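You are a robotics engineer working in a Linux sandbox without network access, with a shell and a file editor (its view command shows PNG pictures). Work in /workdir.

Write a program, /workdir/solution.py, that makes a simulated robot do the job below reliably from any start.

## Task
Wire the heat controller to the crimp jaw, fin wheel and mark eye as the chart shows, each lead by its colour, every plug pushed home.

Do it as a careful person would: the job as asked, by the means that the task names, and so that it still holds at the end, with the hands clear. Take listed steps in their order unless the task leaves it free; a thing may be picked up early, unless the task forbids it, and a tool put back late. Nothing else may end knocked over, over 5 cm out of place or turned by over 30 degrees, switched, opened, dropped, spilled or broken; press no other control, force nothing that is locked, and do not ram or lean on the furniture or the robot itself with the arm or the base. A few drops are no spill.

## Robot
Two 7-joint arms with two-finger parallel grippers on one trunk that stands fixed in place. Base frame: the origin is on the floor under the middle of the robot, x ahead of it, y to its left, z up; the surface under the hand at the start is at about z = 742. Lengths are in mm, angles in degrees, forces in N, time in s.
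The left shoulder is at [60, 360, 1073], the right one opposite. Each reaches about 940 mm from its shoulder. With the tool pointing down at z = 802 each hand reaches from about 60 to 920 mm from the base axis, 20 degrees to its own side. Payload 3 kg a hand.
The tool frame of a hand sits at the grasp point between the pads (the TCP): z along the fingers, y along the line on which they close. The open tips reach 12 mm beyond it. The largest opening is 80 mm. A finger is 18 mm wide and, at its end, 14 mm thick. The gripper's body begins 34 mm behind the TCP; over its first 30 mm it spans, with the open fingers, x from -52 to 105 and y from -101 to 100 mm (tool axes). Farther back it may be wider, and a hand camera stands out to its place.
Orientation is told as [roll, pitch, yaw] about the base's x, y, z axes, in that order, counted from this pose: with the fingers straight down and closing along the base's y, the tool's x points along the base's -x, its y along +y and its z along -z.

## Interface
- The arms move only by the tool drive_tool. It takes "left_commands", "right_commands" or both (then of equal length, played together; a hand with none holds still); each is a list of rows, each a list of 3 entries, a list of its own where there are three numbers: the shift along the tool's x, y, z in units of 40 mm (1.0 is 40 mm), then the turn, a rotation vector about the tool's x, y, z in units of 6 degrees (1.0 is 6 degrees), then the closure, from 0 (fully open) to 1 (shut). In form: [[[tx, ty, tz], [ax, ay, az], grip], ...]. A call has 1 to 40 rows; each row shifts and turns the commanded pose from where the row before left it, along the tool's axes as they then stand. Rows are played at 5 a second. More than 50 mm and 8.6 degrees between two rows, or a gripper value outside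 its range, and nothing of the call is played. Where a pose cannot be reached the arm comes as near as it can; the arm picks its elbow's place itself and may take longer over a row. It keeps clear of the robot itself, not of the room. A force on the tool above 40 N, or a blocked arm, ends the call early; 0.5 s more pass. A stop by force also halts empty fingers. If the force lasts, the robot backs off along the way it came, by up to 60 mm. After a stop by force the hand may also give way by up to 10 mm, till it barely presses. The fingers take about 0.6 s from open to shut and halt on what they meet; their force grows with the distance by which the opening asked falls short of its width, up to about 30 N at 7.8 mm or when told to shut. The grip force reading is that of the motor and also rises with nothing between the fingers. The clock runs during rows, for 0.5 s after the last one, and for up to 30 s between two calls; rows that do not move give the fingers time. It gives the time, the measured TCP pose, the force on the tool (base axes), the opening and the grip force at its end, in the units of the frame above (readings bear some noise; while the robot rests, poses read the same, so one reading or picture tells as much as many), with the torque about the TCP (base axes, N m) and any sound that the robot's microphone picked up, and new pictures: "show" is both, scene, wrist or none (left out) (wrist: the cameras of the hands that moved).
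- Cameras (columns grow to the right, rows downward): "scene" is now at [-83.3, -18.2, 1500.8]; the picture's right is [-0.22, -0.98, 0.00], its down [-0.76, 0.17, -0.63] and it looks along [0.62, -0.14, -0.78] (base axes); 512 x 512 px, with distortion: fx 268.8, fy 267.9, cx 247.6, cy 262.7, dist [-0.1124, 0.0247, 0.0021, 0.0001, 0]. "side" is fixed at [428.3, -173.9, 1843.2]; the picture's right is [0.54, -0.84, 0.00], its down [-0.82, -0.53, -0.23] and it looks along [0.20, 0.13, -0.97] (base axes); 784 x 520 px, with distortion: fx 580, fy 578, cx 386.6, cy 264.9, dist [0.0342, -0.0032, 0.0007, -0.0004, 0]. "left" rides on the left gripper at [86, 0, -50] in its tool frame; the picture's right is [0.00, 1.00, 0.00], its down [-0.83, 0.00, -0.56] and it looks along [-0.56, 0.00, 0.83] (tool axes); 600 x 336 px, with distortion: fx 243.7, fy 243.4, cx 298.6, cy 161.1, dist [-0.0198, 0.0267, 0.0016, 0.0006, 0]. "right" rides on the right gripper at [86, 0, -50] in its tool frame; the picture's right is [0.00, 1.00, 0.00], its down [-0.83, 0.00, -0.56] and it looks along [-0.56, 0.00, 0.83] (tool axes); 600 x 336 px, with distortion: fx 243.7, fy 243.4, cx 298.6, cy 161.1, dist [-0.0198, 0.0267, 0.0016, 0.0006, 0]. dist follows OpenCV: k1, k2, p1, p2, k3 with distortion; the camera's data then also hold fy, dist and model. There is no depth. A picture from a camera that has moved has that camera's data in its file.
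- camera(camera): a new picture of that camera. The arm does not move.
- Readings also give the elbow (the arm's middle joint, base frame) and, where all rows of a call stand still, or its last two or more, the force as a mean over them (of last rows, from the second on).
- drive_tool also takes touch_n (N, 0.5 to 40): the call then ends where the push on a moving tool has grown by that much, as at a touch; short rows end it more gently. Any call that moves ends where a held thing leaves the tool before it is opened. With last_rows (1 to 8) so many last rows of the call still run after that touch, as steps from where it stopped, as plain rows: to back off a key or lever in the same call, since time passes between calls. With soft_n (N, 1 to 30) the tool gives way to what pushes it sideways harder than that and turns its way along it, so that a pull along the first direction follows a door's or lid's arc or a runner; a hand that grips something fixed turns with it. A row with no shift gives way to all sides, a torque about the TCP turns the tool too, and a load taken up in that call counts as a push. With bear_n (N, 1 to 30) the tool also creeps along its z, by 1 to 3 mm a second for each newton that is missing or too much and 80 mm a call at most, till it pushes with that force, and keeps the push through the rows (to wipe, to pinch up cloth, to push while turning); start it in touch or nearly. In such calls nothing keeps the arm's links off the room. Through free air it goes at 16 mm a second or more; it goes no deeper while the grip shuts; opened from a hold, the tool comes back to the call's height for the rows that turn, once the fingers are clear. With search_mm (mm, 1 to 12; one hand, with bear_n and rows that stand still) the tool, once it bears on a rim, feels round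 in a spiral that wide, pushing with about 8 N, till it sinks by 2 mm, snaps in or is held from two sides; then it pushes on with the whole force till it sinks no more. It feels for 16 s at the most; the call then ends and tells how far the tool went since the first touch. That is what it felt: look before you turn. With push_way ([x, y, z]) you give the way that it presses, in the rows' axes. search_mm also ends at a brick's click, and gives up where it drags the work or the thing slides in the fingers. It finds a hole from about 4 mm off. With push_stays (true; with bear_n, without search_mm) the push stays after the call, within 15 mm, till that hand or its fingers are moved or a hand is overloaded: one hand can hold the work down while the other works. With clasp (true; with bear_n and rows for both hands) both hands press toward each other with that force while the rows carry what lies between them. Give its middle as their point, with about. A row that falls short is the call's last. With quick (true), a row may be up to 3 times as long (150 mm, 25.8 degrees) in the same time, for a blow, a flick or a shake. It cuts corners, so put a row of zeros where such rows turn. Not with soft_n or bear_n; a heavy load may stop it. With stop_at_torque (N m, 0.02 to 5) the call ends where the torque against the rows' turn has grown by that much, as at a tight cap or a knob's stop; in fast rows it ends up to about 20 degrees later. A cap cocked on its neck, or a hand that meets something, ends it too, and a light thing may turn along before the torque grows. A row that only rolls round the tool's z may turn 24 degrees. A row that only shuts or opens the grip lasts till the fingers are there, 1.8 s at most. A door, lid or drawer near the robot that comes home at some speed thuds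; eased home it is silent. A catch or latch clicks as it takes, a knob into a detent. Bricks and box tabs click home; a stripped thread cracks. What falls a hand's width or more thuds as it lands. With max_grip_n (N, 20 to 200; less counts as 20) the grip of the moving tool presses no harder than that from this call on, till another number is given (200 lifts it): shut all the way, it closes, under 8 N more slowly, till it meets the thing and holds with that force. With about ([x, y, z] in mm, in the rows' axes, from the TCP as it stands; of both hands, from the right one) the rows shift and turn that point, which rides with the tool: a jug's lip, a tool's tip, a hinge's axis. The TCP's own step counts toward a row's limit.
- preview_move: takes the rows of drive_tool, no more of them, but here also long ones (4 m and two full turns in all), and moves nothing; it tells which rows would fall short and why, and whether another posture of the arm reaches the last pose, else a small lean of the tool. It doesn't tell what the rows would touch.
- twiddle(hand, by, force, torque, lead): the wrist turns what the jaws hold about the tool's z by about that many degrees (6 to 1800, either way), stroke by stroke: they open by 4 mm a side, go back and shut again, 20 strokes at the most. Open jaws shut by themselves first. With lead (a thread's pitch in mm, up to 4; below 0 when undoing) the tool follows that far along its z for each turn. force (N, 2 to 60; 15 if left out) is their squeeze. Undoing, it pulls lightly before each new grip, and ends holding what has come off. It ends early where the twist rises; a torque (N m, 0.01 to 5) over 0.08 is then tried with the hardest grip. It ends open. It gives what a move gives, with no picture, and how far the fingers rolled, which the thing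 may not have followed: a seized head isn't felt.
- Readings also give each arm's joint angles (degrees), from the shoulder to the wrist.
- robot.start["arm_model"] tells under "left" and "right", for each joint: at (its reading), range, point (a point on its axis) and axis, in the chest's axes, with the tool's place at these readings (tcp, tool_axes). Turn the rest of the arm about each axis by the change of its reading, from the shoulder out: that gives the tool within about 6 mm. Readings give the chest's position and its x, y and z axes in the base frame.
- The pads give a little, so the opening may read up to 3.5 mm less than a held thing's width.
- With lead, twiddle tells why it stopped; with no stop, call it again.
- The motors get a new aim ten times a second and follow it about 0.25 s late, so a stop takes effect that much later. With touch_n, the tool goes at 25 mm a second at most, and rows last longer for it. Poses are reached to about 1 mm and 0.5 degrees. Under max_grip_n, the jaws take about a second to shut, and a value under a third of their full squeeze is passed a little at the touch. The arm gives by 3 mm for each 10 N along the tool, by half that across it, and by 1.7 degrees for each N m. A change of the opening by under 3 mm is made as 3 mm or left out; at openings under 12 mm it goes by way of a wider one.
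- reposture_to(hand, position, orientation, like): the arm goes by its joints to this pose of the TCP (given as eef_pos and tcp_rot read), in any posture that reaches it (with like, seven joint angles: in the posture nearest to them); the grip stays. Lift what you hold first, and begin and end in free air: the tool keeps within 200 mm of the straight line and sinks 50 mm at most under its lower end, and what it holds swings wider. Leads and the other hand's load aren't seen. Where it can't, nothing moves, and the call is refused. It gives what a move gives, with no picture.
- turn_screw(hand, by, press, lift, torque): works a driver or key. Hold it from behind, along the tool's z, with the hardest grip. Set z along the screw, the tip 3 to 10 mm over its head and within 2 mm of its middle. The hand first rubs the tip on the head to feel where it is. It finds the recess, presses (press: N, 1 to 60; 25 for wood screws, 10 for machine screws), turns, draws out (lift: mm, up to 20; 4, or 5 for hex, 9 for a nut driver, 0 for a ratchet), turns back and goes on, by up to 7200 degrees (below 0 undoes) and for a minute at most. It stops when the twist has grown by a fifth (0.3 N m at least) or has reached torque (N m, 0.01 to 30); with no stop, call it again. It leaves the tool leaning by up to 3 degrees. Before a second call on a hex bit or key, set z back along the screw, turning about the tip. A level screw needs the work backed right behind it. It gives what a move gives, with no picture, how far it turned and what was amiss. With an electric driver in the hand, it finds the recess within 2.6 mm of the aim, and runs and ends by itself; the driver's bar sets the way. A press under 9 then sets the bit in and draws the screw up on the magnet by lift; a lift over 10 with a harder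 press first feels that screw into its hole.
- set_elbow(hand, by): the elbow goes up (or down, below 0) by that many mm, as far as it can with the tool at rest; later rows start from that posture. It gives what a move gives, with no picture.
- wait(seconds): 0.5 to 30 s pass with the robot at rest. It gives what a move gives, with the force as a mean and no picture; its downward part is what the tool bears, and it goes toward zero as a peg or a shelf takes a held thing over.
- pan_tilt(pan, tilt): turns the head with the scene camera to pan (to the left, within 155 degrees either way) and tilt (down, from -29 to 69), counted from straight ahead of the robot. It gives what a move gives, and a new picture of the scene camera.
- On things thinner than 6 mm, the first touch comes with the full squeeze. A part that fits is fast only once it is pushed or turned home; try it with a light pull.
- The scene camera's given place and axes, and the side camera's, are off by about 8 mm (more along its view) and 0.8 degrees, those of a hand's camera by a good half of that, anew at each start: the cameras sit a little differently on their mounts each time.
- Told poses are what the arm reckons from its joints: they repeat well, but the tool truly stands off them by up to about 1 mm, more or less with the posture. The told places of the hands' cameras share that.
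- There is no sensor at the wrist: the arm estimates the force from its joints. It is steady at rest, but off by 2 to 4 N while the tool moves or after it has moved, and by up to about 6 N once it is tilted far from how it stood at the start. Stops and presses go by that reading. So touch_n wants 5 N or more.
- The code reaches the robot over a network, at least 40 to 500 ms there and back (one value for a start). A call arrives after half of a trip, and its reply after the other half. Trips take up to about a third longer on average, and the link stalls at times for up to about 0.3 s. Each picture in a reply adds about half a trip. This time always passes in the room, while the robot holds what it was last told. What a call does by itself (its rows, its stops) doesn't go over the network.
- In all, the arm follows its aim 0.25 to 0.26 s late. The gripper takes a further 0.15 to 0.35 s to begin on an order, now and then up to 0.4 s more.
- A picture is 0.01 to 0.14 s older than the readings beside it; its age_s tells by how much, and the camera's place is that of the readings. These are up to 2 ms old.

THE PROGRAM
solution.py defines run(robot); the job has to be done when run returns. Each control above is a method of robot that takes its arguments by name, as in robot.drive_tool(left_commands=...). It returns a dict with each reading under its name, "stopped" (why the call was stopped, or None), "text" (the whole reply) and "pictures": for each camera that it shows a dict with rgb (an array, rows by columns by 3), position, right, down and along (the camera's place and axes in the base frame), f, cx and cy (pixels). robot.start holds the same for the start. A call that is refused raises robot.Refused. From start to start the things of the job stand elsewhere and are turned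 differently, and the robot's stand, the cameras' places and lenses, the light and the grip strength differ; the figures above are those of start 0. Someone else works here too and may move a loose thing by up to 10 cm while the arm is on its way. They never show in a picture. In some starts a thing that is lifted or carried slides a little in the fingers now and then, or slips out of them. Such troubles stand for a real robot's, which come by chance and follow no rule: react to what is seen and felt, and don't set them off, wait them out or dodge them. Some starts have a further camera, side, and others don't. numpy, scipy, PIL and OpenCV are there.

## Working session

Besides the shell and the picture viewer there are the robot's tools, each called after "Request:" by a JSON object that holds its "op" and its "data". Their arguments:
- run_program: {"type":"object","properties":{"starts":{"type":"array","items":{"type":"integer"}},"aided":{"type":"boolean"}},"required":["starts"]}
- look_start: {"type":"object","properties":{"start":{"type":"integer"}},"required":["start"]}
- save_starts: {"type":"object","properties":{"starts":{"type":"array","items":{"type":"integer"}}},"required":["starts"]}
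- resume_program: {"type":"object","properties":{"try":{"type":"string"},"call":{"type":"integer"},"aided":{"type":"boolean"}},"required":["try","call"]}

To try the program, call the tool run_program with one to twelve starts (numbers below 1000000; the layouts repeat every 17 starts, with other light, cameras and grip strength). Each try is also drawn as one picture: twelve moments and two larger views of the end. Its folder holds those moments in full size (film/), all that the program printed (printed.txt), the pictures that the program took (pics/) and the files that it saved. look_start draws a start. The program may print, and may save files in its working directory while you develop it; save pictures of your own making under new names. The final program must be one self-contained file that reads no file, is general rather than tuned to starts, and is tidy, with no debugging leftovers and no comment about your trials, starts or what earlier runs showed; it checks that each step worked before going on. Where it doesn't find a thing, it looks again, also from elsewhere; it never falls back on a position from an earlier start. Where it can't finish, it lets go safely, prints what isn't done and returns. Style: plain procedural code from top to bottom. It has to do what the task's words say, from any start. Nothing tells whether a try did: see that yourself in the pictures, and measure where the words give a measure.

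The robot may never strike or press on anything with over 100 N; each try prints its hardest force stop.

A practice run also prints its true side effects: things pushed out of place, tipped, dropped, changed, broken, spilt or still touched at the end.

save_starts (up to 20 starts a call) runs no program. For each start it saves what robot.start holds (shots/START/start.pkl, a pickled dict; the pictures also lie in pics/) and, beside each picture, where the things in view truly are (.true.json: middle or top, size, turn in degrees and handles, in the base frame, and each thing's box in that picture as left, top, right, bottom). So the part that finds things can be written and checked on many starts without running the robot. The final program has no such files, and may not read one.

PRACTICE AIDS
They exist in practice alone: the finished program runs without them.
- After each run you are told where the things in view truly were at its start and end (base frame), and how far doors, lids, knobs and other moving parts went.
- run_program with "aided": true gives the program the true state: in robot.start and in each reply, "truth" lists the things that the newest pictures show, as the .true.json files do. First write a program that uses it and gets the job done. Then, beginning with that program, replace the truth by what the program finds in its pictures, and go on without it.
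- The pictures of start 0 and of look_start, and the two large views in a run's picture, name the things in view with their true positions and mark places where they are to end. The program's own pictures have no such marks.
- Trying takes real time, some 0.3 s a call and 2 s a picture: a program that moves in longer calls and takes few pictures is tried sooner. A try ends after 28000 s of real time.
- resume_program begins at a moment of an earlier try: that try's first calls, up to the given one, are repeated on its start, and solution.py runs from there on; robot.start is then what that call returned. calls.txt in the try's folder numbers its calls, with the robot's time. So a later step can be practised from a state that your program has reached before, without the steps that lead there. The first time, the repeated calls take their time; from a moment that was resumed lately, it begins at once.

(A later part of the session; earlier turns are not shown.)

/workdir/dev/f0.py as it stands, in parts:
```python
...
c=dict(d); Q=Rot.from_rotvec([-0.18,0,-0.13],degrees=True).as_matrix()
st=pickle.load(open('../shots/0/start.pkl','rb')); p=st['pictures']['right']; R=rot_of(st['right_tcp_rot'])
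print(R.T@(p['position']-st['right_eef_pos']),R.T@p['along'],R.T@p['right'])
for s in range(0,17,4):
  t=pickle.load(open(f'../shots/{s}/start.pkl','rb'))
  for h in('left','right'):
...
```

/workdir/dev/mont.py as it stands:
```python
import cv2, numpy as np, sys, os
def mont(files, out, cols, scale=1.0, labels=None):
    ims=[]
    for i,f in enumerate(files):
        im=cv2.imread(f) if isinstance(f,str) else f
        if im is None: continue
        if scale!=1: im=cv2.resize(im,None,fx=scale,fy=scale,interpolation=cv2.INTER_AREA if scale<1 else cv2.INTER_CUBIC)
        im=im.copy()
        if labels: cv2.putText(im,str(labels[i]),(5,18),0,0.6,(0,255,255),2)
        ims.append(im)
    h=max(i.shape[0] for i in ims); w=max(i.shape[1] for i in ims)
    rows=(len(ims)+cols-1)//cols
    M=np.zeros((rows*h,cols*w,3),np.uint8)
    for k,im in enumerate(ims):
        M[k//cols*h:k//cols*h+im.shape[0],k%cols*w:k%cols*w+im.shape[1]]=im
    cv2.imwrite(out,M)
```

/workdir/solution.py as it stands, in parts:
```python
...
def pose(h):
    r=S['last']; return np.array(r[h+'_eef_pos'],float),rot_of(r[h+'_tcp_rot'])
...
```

View /workdir/dev/m1.png

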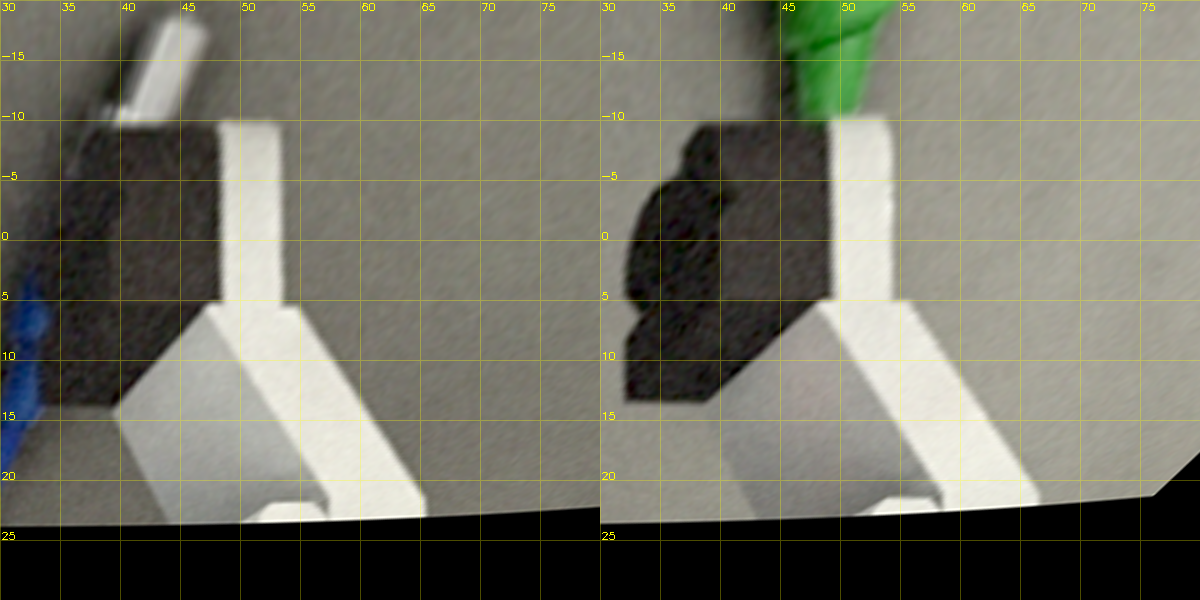

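```bash
cd /workdir/dev; mkdir -p src; cat > src/10_head.py <<'E'
"""Wires the heat controller to the crimp jaw, the fin wheel and the mark eye.

Lengths are in mm, angles in degrees, forces in N; places are in the base frame.
"""
import cv2
import numpy as np
from scipy.ndimage import map_coordinates
from scipy.optimize import least_squares, minimize
from scipy.spatial import cKDTree
from scipy.spatial.transform import Rotation

HANDS = ("left", "right")
UP = np.array([0.0, 0.0, 1.0])
TOOL_DOWN = np.diag([-1.0, 1.0, -1.0])

# The wiring chart: a lead's colour, and the two sockets that it joins.
CHART = {
    "green": (("controller", "1"), ("crimp jaw", "probe")),
    "red": (("controller", "2"), ("crimp jaw", "heat")),
    "yellow": (("controller", "3"), ("mark eye", "signal")),
    "blue": (("controller", "4"), ("fin wheel", "probe")),
    "orange": (("controller", "5"), ("fin wheel", "heat")),
}
COLOURS = tuple(CHART)
E
cat > src/20_geom.py <<'E'


# ---------------------------------------------------------------- geometry

def turn(axis, angle):
    return Rotation.from_euler(axis, angle, degrees=True).as_matrix()


def ahead(yaw):
    return np.array([np.cos(np.radians(yaw)), np.sin(np.radians(yaw)), 0.0])


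def rightward(yaw):
    return ahead(yaw - 90.0)


def bearing(vector):
    return float(np.degrees(np.arctan2(vector[1], vector[0])))


def wrap(angle):
    return (angle + 180.0) % 360.0 - 180.0


def tool_axes(yaw, tilt):
    """Fingers leaning by tilt toward yaw, with the camera above them."""
    return turn("z", yaw) @ turn("y", -tilt) @ TOOL_DOWN @ turn("z", 180.0)


def survey_axes(yaw, tilt):
    """Fingers leaning by tilt toward yaw, with the camera behind them."""
    return turn("z", yaw) @ turn("y", -tilt) @ TOOL_DOWN


def told_pose(reply, hand):
    axes = Rotation.from_euler("xyz", reply[hand + "_tcp_rot"], degrees=True).as_matrix() @ TOOL_DOWN
    return np.array(reply[hand + "_eef_pos"], float), axes


def angle_between(axes, other):
    return float(np.degrees(Rotation.from_matrix(axes.T @ other).magnitude()))


# ---------------------------------------------------------------- pictures

def make_view(picture, mount_error=(0.0, 0.0, 0.0)):
    """A picture with its camera; mount_error is given in the camera's own axes."""
    left, _, right = np.linalg.svd(np.array([picture["right"], picture["down"], picture["along"]], float))
    axes = left @ right
    rgb = np.asarray(picture["rgb"], np.float32)
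    return {"rgb": rgb, "log": np.log(rgb.mean(axis=2) + 12.0), "axes": axes,
            "place": np.array(picture["position"], float) + np.asarray(mount_error) @ axes,
            "focal": np.array([picture["f"], picture.get("fy", picture["f"])]),
            "centre": np.array([picture["cx"], picture["cy"]]),
            "dist": np.array(picture.get("dist", np.zeros(5)), float)}


def project(view, points):
    """The pixels of points, and whether they lie in the picture."""
    local = (points - view["place"]) @ view["axes"].T
    depth = np.maximum(local[..., 2], 1.0)
    x, y = np.clip(local[..., 0] / depth, -3, 3), np.clip(local[..., 1] / depth, -3, 3)
    k1, k2, p1, p2, k3 = view["dist"]
    r = x * x + y * y
    gain = 1 + r * (k1 + r * (k2 + r * k3))
    u = view["focal"][0] * (x * gain + 2 * p1 * x * y + p2 * (r + 2 * x * x)) + view["centre"][0]
    v = view["focal"][1] * (y * gain + p1 * (r + 2 * y * y) + 2 * p2 * x * y) + view["centre"][1]
    height, width = view["log"].shape
    return u, v, (local[..., 2] > 1) & (u >= 0) & (v >= 0) & (u <= width - 1) & (v <= height - 1)


def sample(view, image, points):
    u, v, _ = project(view, points)
    return map_coordinates(image, [v, u], order=1, mode="nearest")


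def plane_grid(origin, across, along, columns, rows):
    return origin + columns[None, :, None] * across + rows[:, None, None] * along


def rectify(view, image, grid):
    """The image as it falls on a grid of points, and which of them are in the picture."""
    u, v, inside = project(view, grid)
    return cv2.remap(image, u.astype(np.float32), v.astype(np.float32), cv2.INTER_LINEAR,
                     borderMode=cv2.BORDER_REPLICATE), inside


def blur(image, sigma):
    return cv2.GaussianBlur(image, (0, 0), sigma)


def finger_edges(opening):
    """Points on the fingers' edges (tool axes), with the way to their brighter side and a weight."""
    edges = (((9, 8.75, -3.5), (9, 8.75, 9.0), (0, 1, 0), 1.0),
             ((6, 8.0, -4.9), (-7, 8.0, -4.9), (0, 0.55, -0.83), 1.0),
             ((9, 13.75, -3.5), (9, 13.75, 9.0), (0, -1, 0), 0.5),
             ((9, 16.0, -6.0), (9, 22.5, -15.6), (0, -0.83, -0.55), 0.5),
             ((9, 9.7, 10.6), (9, 12.8, 10.6), (0, 0, -1), 0.3))
    points, ways, weights = [], [], []
    for side in (1, -1):
        mirror = np.array([1, side, 1])
        for first, last, way, weight in edges:
            points.append((np.linspace(first, last, 8) + [0, opening / 2, 0]) * mirror)
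            ways.append(np.tile(way * mirror, (8, 1)))
            weights.append(np.full(8, weight))
    return np.concatenate(points), np.concatenate(ways), np.concatenate(weights)


def find_mount_error(reply, hand):
    """How far a hand's camera stands off its told place, from where its fingers show, and the fit's contrast."""
    view = make_view(reply["pictures"][hand])
    place, axes = told_pose(reply, hand)
    points, ways, weights = finger_edges(reply[hand + "_opening"])
    points, ways = place + points @ axes.T, ways @ axes.T

    def contrast(errors, image, reach):
        shifted = points - (errors @ view["axes"])[..., None, :]
        step = sample(view, image, shifted + reach * ways) - sample(view, image, shifted - reach * ways)
        return np.tanh(step / 1.5) @ weights / weights.sum()

    span = np.arange(-12.0, 12.1, 1.0)
    errors = np.stack(np.meshgrid(span, span, span), axis=-1).reshape(-1, 3)
    error = errors[np.argmax(contrast(errors, blur(view["log"], 1.2), 1.3))]
    image = blur(view["log"], 0.8)
    fit = minimize(lambda e: -contrast(e, image, 0.5), error, method="Nelder-Mead",
                   options={"initial_simplex": error + np.vstack([np.zeros(3), 0.7 * np.eye(3)]), "xatol": 0.02})
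    return fit.x, float(contrast(fit.x, image, 1.3))
E
cat > ld.py <<'E'
import glob,pickle,numpy as np,cv2,json,time
from mont import mont
np.set_printoptions(linewidth=200,suppress=True,precision=2)
for f in sorted(glob.glob('/workdir/dev/src/*.py')): exec(compile(open(f).read(),f,'exec'))
def reply_of(d):
    r=dict(d['state']); r['pictures']={d['cam']:d}; return r
E
cat > t1.py <<'E'
from ld import *
E=[]
for s in (1,2,3,4,5,6,7,8,9,11,13,14):
    L=pickle.load(open(f'../runs/004_start{s}/log.pkl','rb')); st=pickle.load(open(f'../shots/{s}/start.pkl','rb'))
    for h in HANDS:
        t=time.time(); o=[find_mount_error(r,h) for r in [st]+[reply_of(d) for d in L if d['cam']==h]]
        e=np.array([x[0] for x in o]); E.append(e.mean(0)); print(s,h,e.mean(0),np.ptp(e,axis=0),np.array([x[1] for x in o]),round((time.time()-t)/3,2))
print(np.mean(E,0),np.std(E,0))
st=pickle.load(open(f'../shots/0/start.pkl','rb')); e,_=find_mount_error(st,'right'); print(e@make_view(st['pictures']['right'])['axes']@told_pose(st,'right')[1])
E
python3 t1.py
```

```text
1 left [-0.54  2.48 -6.88] [0.22 0.25 0.18] [0.54 0.55 0.48] 0.2
1 right [-2.38  1.1  -7.52] [0.09 0.28 0.33] [0.61 0.58 0.49] 0.16
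2 left [ 1.31  4.34 -8.04] [0.35 0.37 0.39] [0.59 0.54 0.48] 0.17
2 right [-3.21 -0.46  6.31] [0.19 0.17 0.17] [0.65 0.52 0.5 ] 0.17
3 left [ 1.35  0.06 -2.35] [0.14 0.55 0.19] [0.5  0.47 0.43] 0.18
3 right [ 3.38 -0.57 -1.05] [0.25 0.14 0.39] [0.59 0.52 0.5 ] 0.16
4 left [ 0.68  1.27 -2.88] [0.1  0.1  0.04] [0.49 0.52 0.43] 0.17
4 right [-0.29 -0.57 -1.81] [0.23 0.61 0.41] [0.58 0.54 0.47] 0.16
5 left [-4.05  1.54 -4.41] [0.42 0.69 0.34] [0.57 0.48 0.39] 0.15
5 right [-0.44 -2.76  6.35] [0.24 0.25 0.43] [0.53 0.44 0.46] 0.16
6 left [ 1.09 -4.48 -9.63] [0.3  0.52 0.1 ] [0.5  0.53 0.47] 0.15
6 right [-2.3  -0.98  3.97] [0.38 0.16 0.12] [0.58 0.54 0.51] 0.15
7 left [-0.01  0.45 -5.98] [0.11 0.27 0.16] [0.54 0.52 0.43] 0.17
7 right [-2.29  3.84 -2.55] [0.52 0.78 0.11] [0.56 0.54 0.54] 0.15
8 left [-1.12  3.62 -7.31] [0.38 0.42 0.31] [0.54 0.48 0.6 ] 0.15
8 right [ 6.78 -7.2   2.71] [12.8  10.03 18.26] [0.35 0.34 0.32] 0.15
9 left [2.56 0.07 4.86] [0.35 0.3  0.16] [0.46 0.52 0.46] 0.15
9 right [ 3.09 -1.43  8.5 ] [0.07 0.51 0.23] [0.49 0.55 0.53] 0.16
11 left [ 5.95 -0.43 -4.82] [0.16 0.23 0.43] [0.48 0.51 0.45] 0.15
11 right [-0.12 -5.64 10.56] [0.23 0.26 0.1 ] [0.57 0.48 0.52] 0.15
13 left [ 1.53  1.68 -1.53] [0.51 0.11 0.27] [0.57 0.55 0.48] 0.15
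13 right [ 2.59 -0.65  5.96] [0.27 0.61 0.17] [0.64 0.49 0.54] 0.16
14 left [-1.66  2.4  -7.21] [0.33 0.48 0.33] [0.61 0.54 0.55] 0.16
14 right [2.76 3.35 3.78] [0.34 0.17 0.11] [0.51 0.4  0.48] 0.15
[ 0.61  0.04 -0.87] [2.66 2.84 5.82]
[ 0.58  5.92 -1.2 ]
```

```bash
cd /workdir/dev; python3 - <<'E'
s=open('src/20_geom.py').read()
s=s.replace('''    span = np.arange(-12.0, 12.1, 1.0)
    errors = np.stack(np.meshgrid(span, span, span), axis=-1).reshape(-1, 3)
''','''    span = np.arange(-14.0, 14.1, 1.0)
    errors = np.stack(np.meshgrid(span, span, 2 * span), axis=-1).reshape(-1, 3)
''')
open('src/20_geom.py','w').write(s)
E
python3 t1.py | grep -E "^8|^\["
cat > src/30_dev.py <<'E'


# ---------------------------------------------------------------- the devices

SOCKET_HEIGHT = 45.0
BENCH_NOMINAL = 742.0

# Faces are told from the middle of their row of sockets: to the right and up. A patch is
# (left, right, bottom, top, brightness); a solid is (half width, front, back, top), counted back from the face.
DEVICES = {
    "controller": {
        "sockets": {"1": -90.0, "2": -45.0, "3": 0.0, "4": 45.0, "5": 90.0},
        "face": (121.0, -34.0, 82.0), "paint": (0.75, 0.74, 0.68),
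        "patches": [(-95, -25, 42, 72, 0.05), (25, 95, 42, 72, 0.05)]
                   + [(u - 12, u + 12, 13.5, 29.5, 0.85) for u in range(-90, 91, 45)]
                   + [(u - 3, u + 3, 16.5, 26.5, 0.45) for u in range(-90, 91, 45)],
        "solids": [(126.0, 0.0, 110.0, 105.0)]},
    "crimp jaw": {
        "sockets": {"heat": -26.0, "probe": 26.0},
        "face": (58.0, -34.0, 52.0), "paint": (0.13, 0.22, 0.30),
        "patches": [(-55, 55, 33, 50, 0.85), (-48, -4, 14, 28, 0.85), (4, 48, 14, 28, 0.85),
                    (-42, 42, 37, 46, 0.5), (-43, -9, 17.5, 24.5, 0.5), (8, 44, 17.5, 24.5, 0.5)],
        "solids": [(62.0, 0.0, 90.0, 56.0), (58.0, 15.0, 70.0, 95.0)]},
    "fin wheel": {
        "sockets": {"heat": -26.0, "probe": 26.0},
        "face": (58.0, -34.0, 52.0), "paint": (0.07, 0.22, 0.08),
        "patches": [(-55, 55, 33, 50, 0.85), (-48, -4, 14, 28, 0.85), (4, 48, 14, 28, 0.85),
                    (-42, 42, 37, 46, 0.5), (-43, -9, 17.5, 24.5, 0.5), (8, 44, 17.5, 24.5, 0.5)],
        "solids": [(62.0, 0.0, 90.0, 56.0), (58.0, 15.0, 70.0, 95.0)]},
    "mark eye": {
        "sockets": {"signal": 0.0},
        "face": (35.0, -34.0, 52.0), "paint": (0.06, 0.06, 0.07),
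        "patches": [(-31, 31, 33, 50, 0.85), (-24, 24, 14, 28, 0.85),
                    (-27, 27, 37.5, 45.5, 0.5), (-20, 20, 17.5, 24.5, 0.5)],
        "solids": [(38.0, 0.0, 80.0, 56.0), (20.0, 5.0, 70.0, 95.0)]},
}


def draw_face(name, step):
    """How a device's face looks, at step mm a pixel, with its columns' and rows' places."""
    device = DEVICES[name]
    half, bottom, top = device["face"]
    columns = step * np.arange(-int(half / step), int(half / step) + 1)
    rows = step * np.arange(int(top / step), int(bottom / step) - 1, -1)
    fine = (np.arange(4) - 1.5) / 4 * step
    u, v = np.meshgrid((columns[:, None] + fine).ravel(), (rows[:, None] - fine).ravel())
    face = np.empty(u.shape + (3,), np.float32)
    face[:] = device["paint"]
    for left, right, low, high, brightness in device["patches"]:
        face[(u > left) & (u < right) & (v > low) & (v < high)] = brightness
    for offset in device["sockets"].values():
        radius = np.hypot(u - offset, v)
        face[(radius > 7.5) & (radius < 10.0)] = 0.3
        face[radius < 4.6] = 0.02
    return cv2.resize(face, (len(columns), len(rows)), interpolation=cv2.INTER_AREA), columns, rows


def search_devices(views):
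    """Where each device's face shows best in the views: its place, yaw and score."""
    step = 3.0
    columns = np.arange(-900.0, 900.0, step)
    rows = np.arange(SOCKET_HEIGHT + 114.0, -18.0, -step)
    faces = {name: draw_face(name, step) for name in DEVICES}
    patterns = {name: blur(np.sqrt(face), 0.7) for name, (face, _, _) in faces.items()}
    images = [np.sqrt(blur(view["rgb"], 0.7) / 255.0) for view in views]
    best = {name: {"score": -1.0} for name in DEVICES}
    for yaw in np.arange(-36.0, 37.0, 9.0):
        for distance in np.arange(560.0, 1000.0, 9.0):
            origin = distance * ahead(yaw) + BENCH_NOMINAL * UP
            grid = plane_grid(origin, rightward(yaw), UP, columns, rows)
            strips = [rectify(view, image, grid) for view, image in zip(views, images)]
            seen = sum(inside.astype(np.float32) for _, inside in strips)
            merged = sum(strip * inside[..., None] for strip, inside in strips) / np.maximum(seen, 1)[..., None]
            for name, (_, face_columns, face_rows) in faces.items():
                scores = cv2.matchTemplate(merged.astype(np.float32), patterns[name], cv2.TM_CCOEFF_NORMED)
                row, column = np.unravel_index(np.argmax(scores), scores.shape)
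                if scores[row, column] > best[name]["score"]:
                    best[name] = {"score": float(scores[row, column]), "yaw": yaw,
                                  "place": grid[row, column] - face_columns[0] * rightward(yaw) - face_rows[0] * UP}
    return best
E
cat > t2.py <<'E'
from ld import *
from multiprocessing import Pool
cv2.setNumThreads(1)
def views_of(s):
    L=pickle.load(open(f'../runs/004_start{s}/log.pkl','rb'))
    M={h:np.mean([find_mount_error(reply_of(d),h)[0] for d in L if d['cam']==h],0) for h in HANDS}
    return [make_view(d,M[d['cam']]) for d in L]
def job(s):
    V=views_of(s); t=time.time(); b=search_devices(V)
    print(s,round(time.time()-t,1),' | '.join(f"{n[:4]} {d['place'].round()} {d['yaw']:.0f} {d['score']:.2f}" for n,d in b.items()),flush=True); return s,b
if __name__=='__main__':
    pickle.dump(dict(Pool(2).map(job,(1,2,3,4,5,6,7,8,9,11,13,14))),open('rough.pkl','wb'))
E
python3 t2.py
```

```text
8 left [-1.11  3.63 -7.31] [0.37 0.42 0.32] [0.54 0.48 0.6 ] 0.25
8 right [-4.66  2.03 19.22] [0.08 0.36 0.5 ] [0.49 0.46 0.51] 0.24
[ 0.14  0.43 -0.19] [2.53 2.43 7.05]
[ 0.59  5.92 -1.21]
3 10.7 cont [ 775. -238.  787.] -9 0.95 | crim [ 738. -472.  787.] -9 0.94 | fin  [ 738. -472.  787.] -9 0.95 | mark [ 713. -591.  790.] 0 0.90
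1 10.7 cont [783. -72. 775.] -9 0.94 | crim [ 755. -308.  775.] -9 0.93 | fin  [ 755. -308.  775.] -9 0.95 | mark [ 740. -438.  775.] 0 0.94
4 10.6 cont [ 736. -144.  787.] -9 0.91 | crim [786. 118. 793.] -9 0.93 | fin  [ 681. -372.  790.] -9 0.93 | mark [ 694. -350.  787.] -9 0.90
2 10.7 cont [ 767. -144.  772.] 0 0.96 | crim [ 767. -381.  772.] 0 0.94 | fin  [ 767. -381.  772.] 0 0.96 | mark [ 766. -510.  772.] 9 0.91
5 11.3 cont [ 747. -243.  769.] -18 0.91 | crim [ 682. -471.  775.] -18 0.92 | fin  [ 682. -471.  775.] -18 0.94 | mark [ 671. -495.  778.] -9 0.91
7 11.3 cont [ 783. -191.  784.] -9 0.94 | crim [ 747. -419.  787.] -9 0.93 | fin  [ 747. -419.  787.] -9 0.95 | mark [ 749. -450.  784.] 0 0.90
6 11.3 cont [ 738. -129.  772.] -9 0.93 | crim [780. 138. 775.] -9 0.94 | fin  [ 692. -359.  772.] -9 0.95 | mark [ 672. -489.  769.] -9 0.91
8 11.4 cont [803.  87. 778.] 0 0.94 | crim [ 812. -147.  781.] 0 0.93 | fin  [ 812. -147.  781.] 0 0.95 | mark [ 830. -279.  775.] 9 0.92
9 11.2 cont [ 729. -185.  781.] -9 0.95 | crim [ 692. -416.  784.] -9 0.94 | fin  [ 692. -416.  784.] -9 0.96 | mark [ 695. -390.  784.] 0 0.91
13 11.4 cont [ 750. -283.  787.] -9 0.95 | crim [801. -18. 787.] -9 0.93 | fin  [ 704. -515.  787.] -9 0.94 | mark [ 716. -669.  763.] -9 0.91
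11 11.2 cont [ 739. -208.  778.] -18 0.92 | crim [813.  57. 772.] -9 0.92 | fin  [ 683. -439.  775.] -18 0.93 | mark [ 659. -569.  769.] -9 0.91
14 11.4 cont [787. 106. 790.] 9 0.95 | crim [ 824. -125.  787.] 9 0.94 | fin  [ 824. -125.  787.] 9 0.96 | mark [ 828. -154.  787.] 9 0.92
```

```bash
cd /workdir/dev; python3 - <<'E'
s=open('src/30_dev.py').read()
s=s[:s.index('def search_devices')]+'''def tint(rgb):
    grey = np.mean(rgb, axis=-1, keepdims=True)
    return (rgb - grey) / (grey + 0.05)


def search_devices(views):
    """Where each device's face shows best in the views, by its pattern and its paint."""
    step = 3.0
    columns = np.arange(-900.0, 900.0, step)
    rows = np.arange(SOCKET_HEIGHT + 108.0, -12.0, -step)
    faces = {name: draw_face(name, step) for name in DEVICES}
    patterns = {name: blur(np.sqrt(face).mean(axis=2), 0.7) for name, (face, _, _) in faces.items()}
    images = [np.sqrt(blur(view["rgb"], 0.7) / 255.0) for view in views]
    best = {name: {"score": -9.0} for name in DEVICES}
    for yaw in np.arange(-36.0, 37.0, 9.0):
        for distance in np.arange(560.0, 1000.0, 9.0):
            grid = plane_grid(distance * ahead(yaw) + BENCH_NOMINAL * UP, rightward(yaw), UP, columns, rows)
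            strips = [rectify(view, image, grid) for view, image in zip(views, images)]
            seen = np.maximum(sum(inside.astype(np.float32) for _, inside in strips), 1.0)
            merged = sum(strip * inside[..., None] for strip, inside in strips) / seen[..., None]
            grey, tints = merged.mean(axis=2), tint(cv2.blur(merged, (19, 5)))
            for name, (_, face_columns, face_rows) in faces.items():
                scores = cv2.matchTemplate(grey, patterns[name], cv2.TM_CCOEFF_NORMED)
                paint = tints[len(face_rows) - 5:, len(face_columns) // 2:][:scores.shape[0], :scores.shape[1]]
                scores -= 0.6 * np.linalg.norm(paint - tint(np.sqrt(DEVICES[name]["paint"])), axis=2)
                row, column = np.unravel_index(np.argmax(scores), scores.shape)
                if scores[row, column] > best[name]["score"]:
                    best[name] = {"score": float(scores[row, column]), "yaw": yaw,
                                  "place": grid[row, column] - face_columns[0] * rightward(yaw) - face_rows[0] * UP}
    return best


def fit_device(name, guess, views):
    """Refines a device's place and yaw till its drawn face matches every view that shows it whole."""
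    step = 1.0
    face, columns, rows = draw_face(name, step)
    values = np.append(guess["place"], guess["yaw"])

    def grid_at(values):
        return plane_grid(values[:3], rightward(values[3]), UP, columns, rows)

    def standard(patch):
        return ((patch - patch.mean()) / (patch.std() + 1e-6)).ravel()

    def misfit(values, sigma):
        grid = grid_at(values)
        pattern = standard(blur(np.sqrt(face).mean(axis=2), sigma + 0.5))
        return np.concatenate([standard(blur(sample(view, image, grid), sigma)) - pattern
                               for view, image in zip(views, images)])

    views = [view for view in views if project(view, grid_at(values))[2].mean() > 0.98]
    if len(views) < 2:
        return None
    images = [np.sqrt(view["rgb"]).mean(axis=2) for view in views]
    for sigma in (3.0, 1.0):
        fit = least_squares(misfit, values, args=(sigma,), diff_step=None, loss="soft_l1", f_scale=0.5, max_nfev=25)
        values = fit.x
    return {"place": values[:3], "yaw": float(values[3]), "score": float(1 - np.mean(fit.fun ** 2) / 2)}
'''
open('src/30_dev.py','w').write(s)
E
cat > t2.py <<'E'
from ld import *
from multiprocessing import Pool
cv2.setNumThreads(1)
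def views_of(s):
    L=pickle.load(open(f'../runs/004_start{s}/log.pkl','rb'))
    M={h:np.mean([find_mount_error(reply_of(d),h)[0] for d in L if d['cam']==h],0) for h in HANDS}
    return [make_view(d,M[d['cam']]) for d in L]
def job(s):
    V=views_of(s); t=time.time(); b=search_devices(V); t1=time.time()
    f={n:fit_device(n,b[n],V) or b[n] for n in b}
    print(s,round(t1-t,1),round(time.time()-t1,1),' | '.join(f"{n[:4]} {d['place'].round()} {d['yaw']:.1f} {b[n]['score']:.2f} {d['score']:.2f}" for n,d in f.items()),flush=True); return s,f
if __name__=='__main__':
    pickle.dump(dict(Pool(2).map(job,(1,2,3,4,5,6,7,8,9,11,13,14))),open('rough.pkl','wb'))
E
OMP_NUM_THREADS=1 python3 t2.py
```

```text
1 3.8 0.7 cont [778. -72. 779.] -7.0 0.94 0.92 | crim [809. 197. 776.] -6.4 0.88 0.83 | fin  [ 750. -306.  780.] -7.4 0.90 0.87 | mark [ 419. -483.  802.] -36.0 0.97 0.97
3 3.7 1.0 cont [ 771. -238.  788.] -8.1 0.93 0.92 | crim [809.  29. 789.] -7.9 0.89 0.86 | fin  [ 736. -470.  788.] -8.5 0.89 0.95 | mark [ 411. -540.  775.] -36.0 0.97 0.97
4 3.8 0.8 cont [ 733. -144.  790.] -12.5 0.90 0.96 | crim [791. 120. 791.] -12.0 0.91 0.90 | fin  [ 683. -374.  790.] -12.4 0.90 0.94 | mark [ 426. -443.  787.] -36.0 0.97 0.97
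2 3.8 1.1 cont [ 767. -144.  774.] -0.6 0.94 0.96 | crim [766. 126. 774.] -0.3 0.85 0.89 | fin  [ 764. -380.  774.] -0.7 0.88 0.93 | mark [ 420. -543.  790.] -36.0 0.97 0.97
7 3.6 0.7 cont [ 778. -190.  785.] -6.4 0.91 0.95 | crim [806.  79. 787.] -5.7 0.91 0.87 | fin  [ 752. -423.  784.] -7.7 0.93 0.91 | mark [ 419. -412.  781.] -27.0 0.97 0.97
5 3.5 1.3 cont [ 741. -240.  773.] -14.2 0.87 0.93 | crim [809.  24. 772.] -13.9 0.90 0.85 | fin  [ 677. -467.  778.] -14.2 0.91 0.93 | mark [ 425. -490.  781.] -36.0 0.97 0.97
8 3.5 0.7 cont [801.  86. 778.] 3.4 0.92 0.97 | crim [786. 356. 778.] 3.8 0.87 0.90 | fin  [ 814. -148.  779.] 3.2 0.87 0.94 | mark [ 434. -493.  802.] -36.0 0.97 0.97
6 3.6 0.6 cont [ 729. -127.  776.] -10.7 0.91 0.96 | crim [779. 137. 777.] -10.2 0.90 0.89 | fin  [ 685. -357.  777.] -10.4 0.95 0.94 | mark [ 409. -542.  799.] -36.0 0.97 0.97
13 3.5 0.7 cont [ 743. -281.  790.] -11.0 0.94 0.97 | crim [793. -16. 792.] -10.7 0.90 0.89 | fin  [ 704. -515.  787.] -9.0 0.89 0.89 | mark [ 414. -460.  835.] -36.0 0.97 0.97
9 3.6 0.9 cont [ 724. -184.  784.] -8.2 0.93 0.92 | crim [753.  85. 783.] -6.7 0.88 0.83 | fin  [ 691. -416.  785.] -8.8 0.90 0.88 | mark [ 430. -483.  772.] -36.0 0.97 0.97
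14 3.7 0.8 cont [790. 107. 788.] 8.2 0.90 0.94 | crim [755. 374. 789.] 8.1 0.90 0.90 | fin  [ 822. -125.  788.] 7.3 0.92 0.92 | mark [ 417. -533.  784.] -36.0 0.97 0.97
11 3.8 0.9 cont [ 737. -210.  778.] -14.3 0.90 0.96 | crim [804.  52. 777.] -13.9 0.91 0.89 | fin  [ 676. -436.  781.] -14.1 0.92 0.96 | mark [ 413. -537.  784.] -36.0 0.97 0.97
```

```bash
cd /workdir/dev; python3 - <<'E'
s=open('src/30_dev.py').read()
a=s.index('def search_devices'); b=s.index('def fit_device')
s=s[:a]+'''def search_device(name, views, planes, reach):
    """Where a device's face shows best, by pattern and paint, in upright planes given as (point, yaw)."""
    step = 3.0
    face, face_columns, face_rows = draw_face(name, step)
    pattern = blur(np.sqrt(face).mean(axis=2), 0.7)
    columns = np.arange(-reach, reach, step)
    rows = np.arange(face_rows[0] + 24.0, face_rows[-1] - 25.0, -step)
    images = [np.sqrt(blur(view["rgb"], 0.7) / 255.0) for view in views]
    best = {"score": -9.0}
    for point, yaw in planes:
        grid = plane_grid(point, rightward(yaw), UP, columns, rows)
        strips = [rectify(view, image, grid) for view, image in zip(views, images)]
        seen = sum(inside.astype(np.float32) for _, inside in strips)
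        merged = sum(strip * inside[..., None] for strip, inside in strips) / np.maximum(seen, 1.0)[..., None]
        scores = cv2.matchTemplate(merged.mean(axis=2), pattern, cv2.TM_CCOEFF_NORMED)
        paint = tint(cv2.blur(merged, (19, 5)))[len(face_rows) - 5:, len(face_columns) // 2:]
        paint = paint[:scores.shape[0], :scores.shape[1]]
        scores -= 0.6 * np.linalg.norm(paint - tint(np.sqrt(DEVICES[name]["paint"])), axis=2)
        scores -= cv2.matchTemplate((seen == 0).astype(np.float32), np.ones_like(pattern), cv2.TM_CCORR)
        row, column = np.unravel_index(np.argmax(scores), scores.shape)
        if scores[row, column] > best["score"]:
            best = {"score": float(scores[row, column]), "yaw": yaw,
                    "place": grid[row, column] - face_columns[0] * rightward(yaw) - face_rows[0] * UP}
    return best


def search_controller(views):
    level = (BENCH_NOMINAL + SOCKET_HEIGHT) * UP
    planes = [(distance * ahead(yaw) + level, yaw)
              for yaw in np.arange(-36.0, 37.0, 9.0) for distance in np.arange(560.0, 1000.0, 9.0)]
    return search_device("controller", views, planes, 750.0)


def search_beside(name, controller, views):
    """Looks for a device in the row that the controller stands in."""
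    planes = [(controller["place"] + depth * ahead(controller["yaw"]), controller["yaw"])
              for depth in np.arange(-48.0, 49.0, 6.0)]
    return search_device(name, views, planes, 560.0)


'''+s[b:]
s=s.replace("args=(sigma,), diff_step=None, loss","args=(sigma,), loss")
open('src/30_dev.py','w').write(s)
E
cat > src/50_move.py <<'E'


# ---------------------------------------------------------------- moving

FULL_OPENING = 80.0


def note_reply(cell, reply):
    cell["reply"] = reply
    for hand in HANDS:
        cell["pose"][hand] = told_pose(reply, hand)


def rows_along(start, poses, closure, stride, swing=7.0):
    """Rows that lead from start through the poses in straight lines, and the pose after each."""
    rows, after = [], []
    place, axes = start
    for goal, goal_axes in poses:
        twist = Rotation.from_matrix(axes.T @ goal_axes).as_rotvec(degrees=True)
        count = int(max(1, np.ceil(np.linalg.norm(goal - place) / stride), np.ceil(np.linalg.norm(twist) / swing)))
        shift, turned = (goal - place) / count, Rotation.from_rotvec(twist / count, degrees=True).as_matrix()
        for _ in range(count):
            rows.append([(axes.T @ shift / 40.0).tolist(), (twist / count / 6.0).tolist(), closure])
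            place, axes = place + shift, axes @ turned
            after.append((place, axes))
    return rows, after


def nearest_on_way(places, point):
    """The point of a chain of straight lines that lies nearest to point."""
    starts, spans = np.array(places[:-1]), np.diff(places, axis=0)
    shares = np.clip(((point - starts) * spans).sum(axis=1) / np.maximum((spans ** 2).sum(axis=1), 1e-9), 0, 1)
    feet = starts + shares[:, None] * spans
    return feet[np.argmin(np.linalg.norm(feet - point, axis=1))]


def drive(cell, hand, poses, opening=None, stride=35.0, rest=0, look=False, pressing=False, **options):
    """Leads a hand through the poses. Tells whether it got to the last one."""
    if opening is not None:
        cell["closure"][hand] = float(np.clip(1.0 - opening / FULL_OPENING, 0.0, 1.0))
    start = cell["aim"][hand]
    poses = list(poses) + [poses[-1] if poses else start] * max(rest, 2 * look, not poses)
    rows, after = rows_along(start, poses, cell["closure"][hand], stride)
    for first in range(0, len(rows), 40):
        if look and first + 40 >= len(rows):
            options["show"] = "wrist"
        reply = cell["robot"].drive_tool(**{hand + "_commands": rows[first:first + 40]}, **options)
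        note_reply(cell, reply)
        place, axes = cell["pose"][hand]
        played = after[first:first + 40]
        aim = played[-1]
        if reply["stopped"]:
            foot = nearest_on_way([cell["aim"][hand][0]] + [pose[0] for pose in played], place)
            aim = (foot, aim[1] if angle_between(aim[1], axes) < 1.5 else axes)
        astray = np.linalg.norm(aim[0] - place) > 4.0 or angle_between(aim[1], axes) > 3.0
        cell["aim"][hand] = (place, axes) if astray and not pressing else aim
        if reply["stopped"] or (astray and not pressing):
            return False
    return True


def view_of(cell, hand):
    """The picture that came with the last reply, or else a new one."""
    picture = cell["reply"]["pictures"].get(hand) or cell["robot"].camera(camera=hand)["pictures"][hand]
    return make_view(picture, cell["mount"][hand])


def drive_both(cell, goals):
    """Takes both open hands to their goals at once, and gives their pictures."""
    count = max(len(rows_along(cell["aim"][hand], [goals[hand]], 0.0, 35.0)[0]) for hand in HANDS)
    commands = {}
    for hand in HANDS:
        rows = rows_along(cell["aim"][hand], [goals[hand]], 0.0, 35.0)[0]
        commands[hand + "_commands"] = rows + [[[0, 0, 0], [0, 0, 0], 0.0]] * (count + 2 - len(rows))
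    note_reply(cell, cell["robot"].drive_tool(show="wrist", **commands))
    for hand in HANDS:
        cell["closure"][hand] = 0.0
        arrived = np.linalg.norm(cell["pose"][hand][0] - goals[hand][0]) < 4.0
        cell["aim"][hand] = goals[hand] if arrived else cell["pose"][hand]
E
cat > src/40_kin.py <<'E'


# ---------------------------------------------------------------- the arms' postures

def make_arm(start, hand):
    model = start["arm_model"][hand]
    chest, chest_axes = np.array(start["chest position"]), np.array(start["chest axes"])
    ways = np.array(model["axis"]) @ chest_axes
    ways /= np.linalg.norm(ways, axis=1, keepdims=True)
    return {"at": np.array(model["at"]), "range": np.array(model["range"]), "ways": ways,
            "cross": [np.cross(np.eye(3), way) for way in ways],
            "points": chest + np.array(model["point"]) @ chest_axes,
            "place": chest + np.array(model["tcp"]) @ chest_axes,
            "axes": (np.array(model["tool_axes"]) @ chest_axes).T}


def arm_at(arm, joints):
    """For rows of joint angles: the tool's place and axes, and each joint's point and way."""
    rotation, shift = np.tile(np.eye(3), (len(joints), 1, 1)), np.zeros((len(joints), 3))
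    points, ways = [], []
    for index, (point, way, cross) in enumerate(zip(arm["points"], arm["ways"], arm["cross"])):
        points.append(rotation @ point + shift)
        ways.append(rotation @ way)
        angle = np.radians(joints[:, index] - arm["at"][index])[:, None, None]
        rotation = rotation @ (np.eye(3) + np.sin(angle) * cross + (1 - np.cos(angle)) * (cross @ cross))
        shift = points[-1] - rotation @ point
    return rotation @ arm["place"] + shift, rotation @ arm["axes"], np.stack(points, 1), np.stack(ways, 1)


def joint_margin(arm, joints):
    return np.minimum(joints - arm["range"][:, 0], arm["range"][:, 1] - joints).min(axis=-1)


def solve_arm(arm, place, axes, joints, rounds):
    """Postures near the given ones that reach a pose and shun the joints' ends, and how far each misses."""
    low, high = arm["range"].T
    for count in range(rounds + 1):
        tool, tool_turn, points, ways = arm_at(arm, joints)
        twist = Rotation.from_matrix(axes @ tool_turn.transpose(0, 2, 1)).as_rotvec()
        error = np.concatenate([(place - tool) / 300.0, twist], axis=1)[..., None]
        if count == rounds:
            return joints, 300.0 * np.linalg.norm(error[..., 0], axis=1)
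        slopes = np.concatenate([np.cross(ways, tool[:, None] - points) / 300.0, ways], axis=2).transpose(0, 2, 1)
        inverse = slopes.transpose(0, 2, 1) @ np.linalg.inv(slopes @ slopes.transpose(0, 2, 1) + 1e-3 * np.eye(6))
        shun = 0.5 * (np.exp((low - joints) / 15.0) - np.exp((joints - high) / 15.0))[..., None] * (count < rounds - 3)
        change = (inverse @ (error - slopes @ shun) + shun)[..., 0]
        change *= np.minimum(1.0, 0.4 / np.maximum(np.abs(change).max(axis=1, keepdims=True), 1e-9))
        joints = np.clip(joints + np.degrees(change), low, high)
E
cat > dbg.py <<'E'


import pickle, time
LOG=[]
def keep(cell,hand,tag,pic=None):
    r=cell['reply']; d=dict(pic or r['pictures'][hand]); d.update(state={k:v for k,v in r.items() if k not in('pictures','truth')},cam=hand,tag=tag,truth=r.get('truth'),mount=cell['mount'].get(hand))
    pickle.dump(d,open('log.pk','ab'))
def new_cell(robot):
    cell={'robot':robot,'pose':{},'closure':{h:0. for h in HANDS},'mount':{}}
    note_reply(cell,robot.start); cell['aim']=dict(cell['pose']); cell['arm']={h:make_arm(robot.start,h) for h in HANDS}; return cell
def say(cell,h,tag):
    r=cell['reply']; print(tag,r['time_s'],r[h+'_eef_pos'],np.round(r[h+'_joint angles']),'el',np.round(r[h+'_elbow']),r['stopped'],[l for l in r['text'].split('\n') if not l.startswith(('left','right_','right joints','chest','head','time_s'))])
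E
cat > e4.py <<'E'
def rep(cell,h,p,R,seed):
    q,e=solve_arm(cell['arm'][h],p,R,np.array([seed],float),40); print('ik',q.round(),e)
    note_reply(cell,cell['robot'].reposture_to(hand=h,position=p.tolist(),orientation=Rotation.from_matrix(R@TOOL_DOWN).as_euler('xyz',degrees=True).tolist(),like=q[0].tolist())); cell['aim'][h]=(p,R); say(cell,h,'rep')
def run(robot):
    cell=new_cell(robot); V=[]; errs={h:[] for h in HANDS}; pics=[]
    for l,r in((300,-130),(40,-400)):
        drive_both(cell,{'left':(np.array([480.,l,1000]),survey_axes(0,20)),'right':(np.array([480.,r,1000]),survey_axes(0,20))})
        for h in HANDS: errs[h].append(find_mount_error(cell['reply'],h)[0]); pics.append((h,cell['reply']['pictures'][h])); keep(cell,h,'survey')
    cell['mount']={h:np.mean(errs[h],0) for h in HANDS}
    V=[make_view(p,cell['mount'][h]) for h,p in pics]
    c=search_controller(V); c=fit_device('controller',c,V); print(c)
    for l,r in((-80,380),(-340,130)):
        drive_both(cell,{h:(c['place']-150*ahead(c['yaw'])+u*rightward(c['yaw'])+170*UP,survey_axes(c['yaw'],20)) for h,u in zip(HANDS,(l,r))})
        for h in HANDS: keep(cell,h,'near')
    drive(cell,'left',[(np.array([400.,480,1050]),survey_axes(0,0))])
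    h='right'
    drive(cell,h,[(np.array([560.,-450,1000]),survey_axes(0,0))])
    rep(cell,h,np.array([600.,-480,960]),tool_axes(-5,45),[-50,62,47,108,-146,26,-75])
    for x,y,z,yaw,t in [(600,-480,960,-5,45),(600,-480,785,-5,45),(660,-500,795,-5,45),(560,-450,785,-5,45),(560,-450,785,15,45),(560,-450,785,40,45),(560,-450,785,-40,45),(620,-350,785,0,45),(500,-350,785,0,45),(600,-100,785,0,45),(600,-100,785,30,45),(600,-100,950,0,45),(620,-350,950,0,45),(620,-350,785,0,45),(620,-350,785,0,0),(620,-350,785,0,45)]:
        goal=(np.array([x,y,z],float),tool_axes(yaw,t))
        pv=robot.preview_move(right_commands=rows_along(cell['aim'][h],[goal],0.,1000,90)[0])['text']
        q,e=solve_arm(cell['arm'][h],*goal,np.array([cell['reply'][h+'_joint angles']]),30)
        print((x,y,z,yaw,t),'mine',q[0].round(),e.round(),'|',pv[:200])
        ok=drive(cell,h,[goal],look=z>900); say(cell,h,f'   {ok}')
        if z>900: keep(cell,h,'over')
E
cat src/*.py dbg.py e4.py > ../solution.py
```

```text
(no output)
```

Request:
{"op": "run_program", "data": {"starts": [0], "aided": true}}

```text
start 0: the program ran to its end; ended at 61 s after 39 calls; force stops 0; side effects: none; picture: runs/005_start0/film.png
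truly, at the start (base frame, mm): green lead middle [587.0, 57.0, 745.0]; green plug middle [725.0, 96.0, 749.0], turned -95.0 degrees; green plug middle [687.0, -47.0, 749.0], turned -109.0 degrees; red lead middle [610.0, 168.0, 745.0]; red plug middle [710.0, 219.0, 749.0], turned -60.0 degrees; red plug middle [738.0, 198.0, 749.0], turned -101.0 degrees; yellow lead middle [558.0, -414.0, 745.0]; yellow plug middle [682.0, -351.0, 749.0], turned -78.0 degrees; yellow plug middle [683.0, -449.0, 749.0], turned -87.0 degrees; blue lead middle [536.0, -143.0, 745.0]; blue plug middle [667.0, -151.0, 749.0], turned -98.0 degrees; blue plug middle [646.0, -201.0, 749.0], turned -103.0 degrees; orange lead middle [461.0, -278.0, 745.0]; orange plug middle [569.0, -240.0, 749.0], turned -104.0 degrees; orange plug middle [598.0, -347.0, 749.0], turned -103.0 degrees
truly, at the end (base frame, mm): green lead middle [587.0, 57.0, 745.0]; green plug middle [725.0, 96.0, 749.0], turned -95.0 degrees; green plug middle [687.0, -47.0, 749.0], turned -109.0 degrees; red lead middle [610.0, 168.0, 745.0]; red plug middle [710.0, 219.0, 749.0], turned -60.0 degrees; red plug middle [738.0, 198.0, 749.0], turned -101.0 degrees; yellow lead middle [558.0, -414.0, 745.0]; yellow plug middle [682.0, -351.0, 749.0], turned -78.0 degrees; yellow plug middle [683.0, -449.0, 749.0], turned -87.0 degrees; blue lead middle [536.0, -143.0, 745.0]; blue plug middle [667.0, -151.0, 749.0], turned -98.0 degrees; blue plug middle [646.0, -201.0, 749.0], turned -103.0 degrees; orange lead middle [461.0, -278.0, 745.0]; orange plug middle [569.0, -240.0, 749.0], turned -104.0 degrees; orange plug middle [598.0, -347.0, 749.0], turned -103.0 degrees
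.   19. -122.] [0.] | every row is in reach
   True 34.1 [559.8, -450.4, 785.9] [ -88.   64.   57.  129. -156.   13. -100.] el [ 141. -660. 1173.] None []
(560, -450, 785, 40, 45) mine [ -72.   57.   38.  120. -121.  -16. -146.] [0.] | every row is in reach
   True 36.0 [560.2, -450.5, 785.3] [ -74.   59.   42.  116. -140.  -15. -128.] el [ 199. -634. 1184.] None []
(560, -450, 785, -40, 45) mine [ -68.   44.   56.  140. -134.   55.  -47.] [0.] | every row is in reach
   True 39.4 [559.5, -450.1, 785.5] [ -89.   78.   69.  144. -147.   78.  -70.] el [ 143. -674. 1110.] None []
(620, -350, 785, 0, 45) mine [ -68.   60.   58.  129. -150.   35.  -76.] [0.] | every row is in reach
   True 41.7 [620.0, -349.7, 785.8] [ -79.   78.   66.  132. -149.   46.  -97.] el [ 194. -657. 1102.] None []
(500, -350, 785, 0, 45) mine [ -85.   59.   62.  151. -160.   43.  -74.] [0.] | every row is in reach
   True 43.5 [499.9, -350.0, 785.8] [ -94.   73.   63.  152. -159.   49.  -90.] el [ 112. -678. 1128.] None []
(600, -100, 785, 0, 45) mine [ -23.   49.   49.  124. -131.   47.  -56.] [0.] | every row is in reach
   True 46.1 [599.2, -99.7, 785.3] [ -44.   79.   69.  128. -143.   69.  -78.] el [ 342. -522. 1104.] None []
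(600, -100, 785, 30, 45) mine [ -40.   64.   57.  121. -147.   29.  -86.] [0.] | every row is in reach
   True 48.2 [599.3, -100.5, 785.2] [ -48.   77.   64.  123. -145.   37. -101.] el [ 325. -548. 1109.] None []
(600, -100, 950, 0, 45) mine [ -47.   41.   78.  131. -112.   49.  -76.] [0.] | every row is in reach
   True 50.7 [599.1, -100.0, 949.6] [ -52.   65.   87.  133. -121.   68.  -85.] el [ 303. -534. 1204.] None []
(620, -350, 950, 0, 45) mine [ -85.   44.   80.  136. -121.   29.  -93.] [0.] | every row is in reach
   True 53.8 [619.7, -349.9, 950.7] [ -89.   66.   86.  139. -123.   46. -107.] el [ 148. -650. 1194.] None []
(620, -350, 785, 0, 45) mine [ -68.   60.   58.  129. -150.   35.  -76.] [0.] | every row is in reach
   True 56.0 [619.9, -349.4, 784.8] [ -79.   79.   65.  132. -149.   46.  -97.] el [ 193. -657. 1101.] None []
(620, -350, 785, 0, 0) mine [ -57.   54.   57.  119.  -66.   48. -138.] [0.] | every row is in reach
   True 58.5 [620.1, -349.5, 786.0] [ -66.   72.   71.  117.  -82.   65. -134.] el [ 256. -611. 1144.] None []
(620, -350, 785, 0, 45) mine [ -68.   60.   58.  129. -150.   36.  -76.] [0.] | every row is in reach
   True 60.9 [620.7, -349.8, 785.0] [ -78.   76.   65.  132. -150.   44.  -94.] el [ 199. -652. 1114.] None []
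```

```bash
cd /workdir; cut -c1-330 runs/005_start0/printed.txt
```

```text
{'place': array([ 738.27695158, -152.81823479,  784.15107048]), 'yaw': -4.654848336809683, 'score': 0.9302394986152649}
ik [[ -96.   34.   75.  134. -122.   12.  -93.]] [2.17443985e-07]
rep 25.3 [600.0, -480.0, 959.7] [ -97.   35.   75.  134. -121.   13.  -95.] el [ 117. -565. 1321.] None []
(600, -480, 960, -5, 45) mine [ -98.   38.   77.  135. -120.   16.  -98.] [0.] | every row is in reach
   True 27.0 [600.0, -479.9, 959.7] [ -97.   35.   75.  134. -121.   13.  -94.] el [ 117. -565. 1321.] None []
(600, -480, 785, -5, 45) mine [ -88.   67.   60.  129. -151.   31.  -91.] [0.] | every row is in reach
   True 29.1 [600.2, -480.0, 784.9] [ -85.   64.   59.  128. -152.   29.  -86.] el [ 156. -655. 1175.] None []
(660, -500, 795, -5, 45) mine [ -78.   65.   57.  117. -144.   24.  -92.] [0.] | every row is in reach
   True 30.7 [660.0, -499.3, 795.4] [ -77.   64.   57.  116. -143.   24.  -92.] el [ 194. -641. 1170.] None []
(560, -450, 785, -5, 45) mine [ -91.   66.   62.  138. -155.   36.  -88.] [0.] | every row is in reach
   True 32.5 [559.7, -449.9, 785.5] [ -89.   62.   61.  138. -156.   34.  -82.] el [ 137. -657. 1185.] None []
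(560, -450, 785, 15, 45) mine [ -96.   74.   59.  132. -144.   19. -122.] [0.] | every row is in reach
   True 34.1 [559.8, -450.4, 785.9] [ -88.   64.   57.  129. -156.   13. -100.] el [ 141. -660. 1173.] None []
(560, -450, 785, 40, 45) mine [ -72.   57.   38.  120. -121.  -16. -146.] [0.] | every row is in reach
   True 36.0 [560.2, -450.5, 785.3] [ -74.   59.   42.  116. -140.  -15. -128.] el [ 199. -634. 1184.] None []
(560, -450, 785, -40, 45) mine [ -68.   44.   56.  140. -134.   55.  -47.] [0.] | every row is in reach
   True 39.4 [559.5, -450.1, 785.5] [ -89.   78.   69.  144. -147.   78.  -70.] el [ 143. -674. 1110.] None []
(620, -350, 785, 0, 45) mine [ -68.   60.   58.  129. -150.   35.  -76.] [0.] | every row is in reach
   True 41.7 [620.0, -349.7, 785.8] [ -79.   78.   66.  132. -149.   46.  -97.] el [ 194. -657. 1102.] None []
(500, -350, 785, 0, 45) mine [ -85.   59.   62.  151. -160.   43.  -74.] [0.] | every row is in reach
   True 43.5 [499.9, -350.0, 785.8] [ -94.   73.   63.  152. -159.   49.  -90.] el [ 112. -678. 1128.] None []
(600, -100, 785, 0, 45) mine [ -23.   49.   49.  124. -131.   47.  -56.] [0.] | every row is in reach
   True 46.1 [599.2, -99.7, 785.3] [ -44.   79.   69.  128. -143.   69.  -78.] el [ 342. -522. 1104.] None []
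(600, -100, 785, 30, 45) mine [ -40.   64.   57.  121. -147.   29.  -86.] [0.] | every row is in reach
   True 48.2 [599.3, -100.5, 785.2] [ -48.   77.   64.  123. -145.   37. -101.] el [ 325. -548. 1109.] None []
(600, -100, 950, 0, 45) mine [ -47.   41.   78.  131. -112.   49.  -76.] [0.] | every row is in reach
   True 50.7 [599.1, -100.0, 949.6] [ -52.   65.   87.  133. -121.   68.  -85.] el [ 303. -534. 1204.] None []
(620, -350, 950, 0, 45) mine [ -85.   44.   80.  136. -121.   29.  -93.] [0.] | every row is in reach
   True 53.8 [619.7, -349.9, 950.7] [ -89.   66.   86.  139. -123.   46. -107.] el [ 148. -650. 1194.] None []
(620, -350, 785, 0, 45) mine [ -68.   60.   58.  129. -150.   35.  -76.] [0.] | every row is in reach
   True 56.0 [619.9, -349.4, 784.8] [ -79.   79.   65.  132. -149.   46.  -97.] el [ 193. -657. 1101.] None []
(620, -350, 785, 0, 0) mine [ -57.   54.   57.  119.  -66.   48. -138.] [0.] | every row is in reach
   True 58.5 [620.1, -349.5, 786.0] [ -66.   72.   71.  117.  -82.   65. -134.] el [ 256. -611. 1144.] None []
(620, -350, 785, 0, 45) mine [ -68.   60.   58.  129. -150.   36.  -76.] [0.] | every row is in reach
   True 60.9 [620.7, -349.8, 785.0] [ -78.   76.   65.  132. -150.   44.  -94.] el [ 199. -652. 1114.] None []
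```

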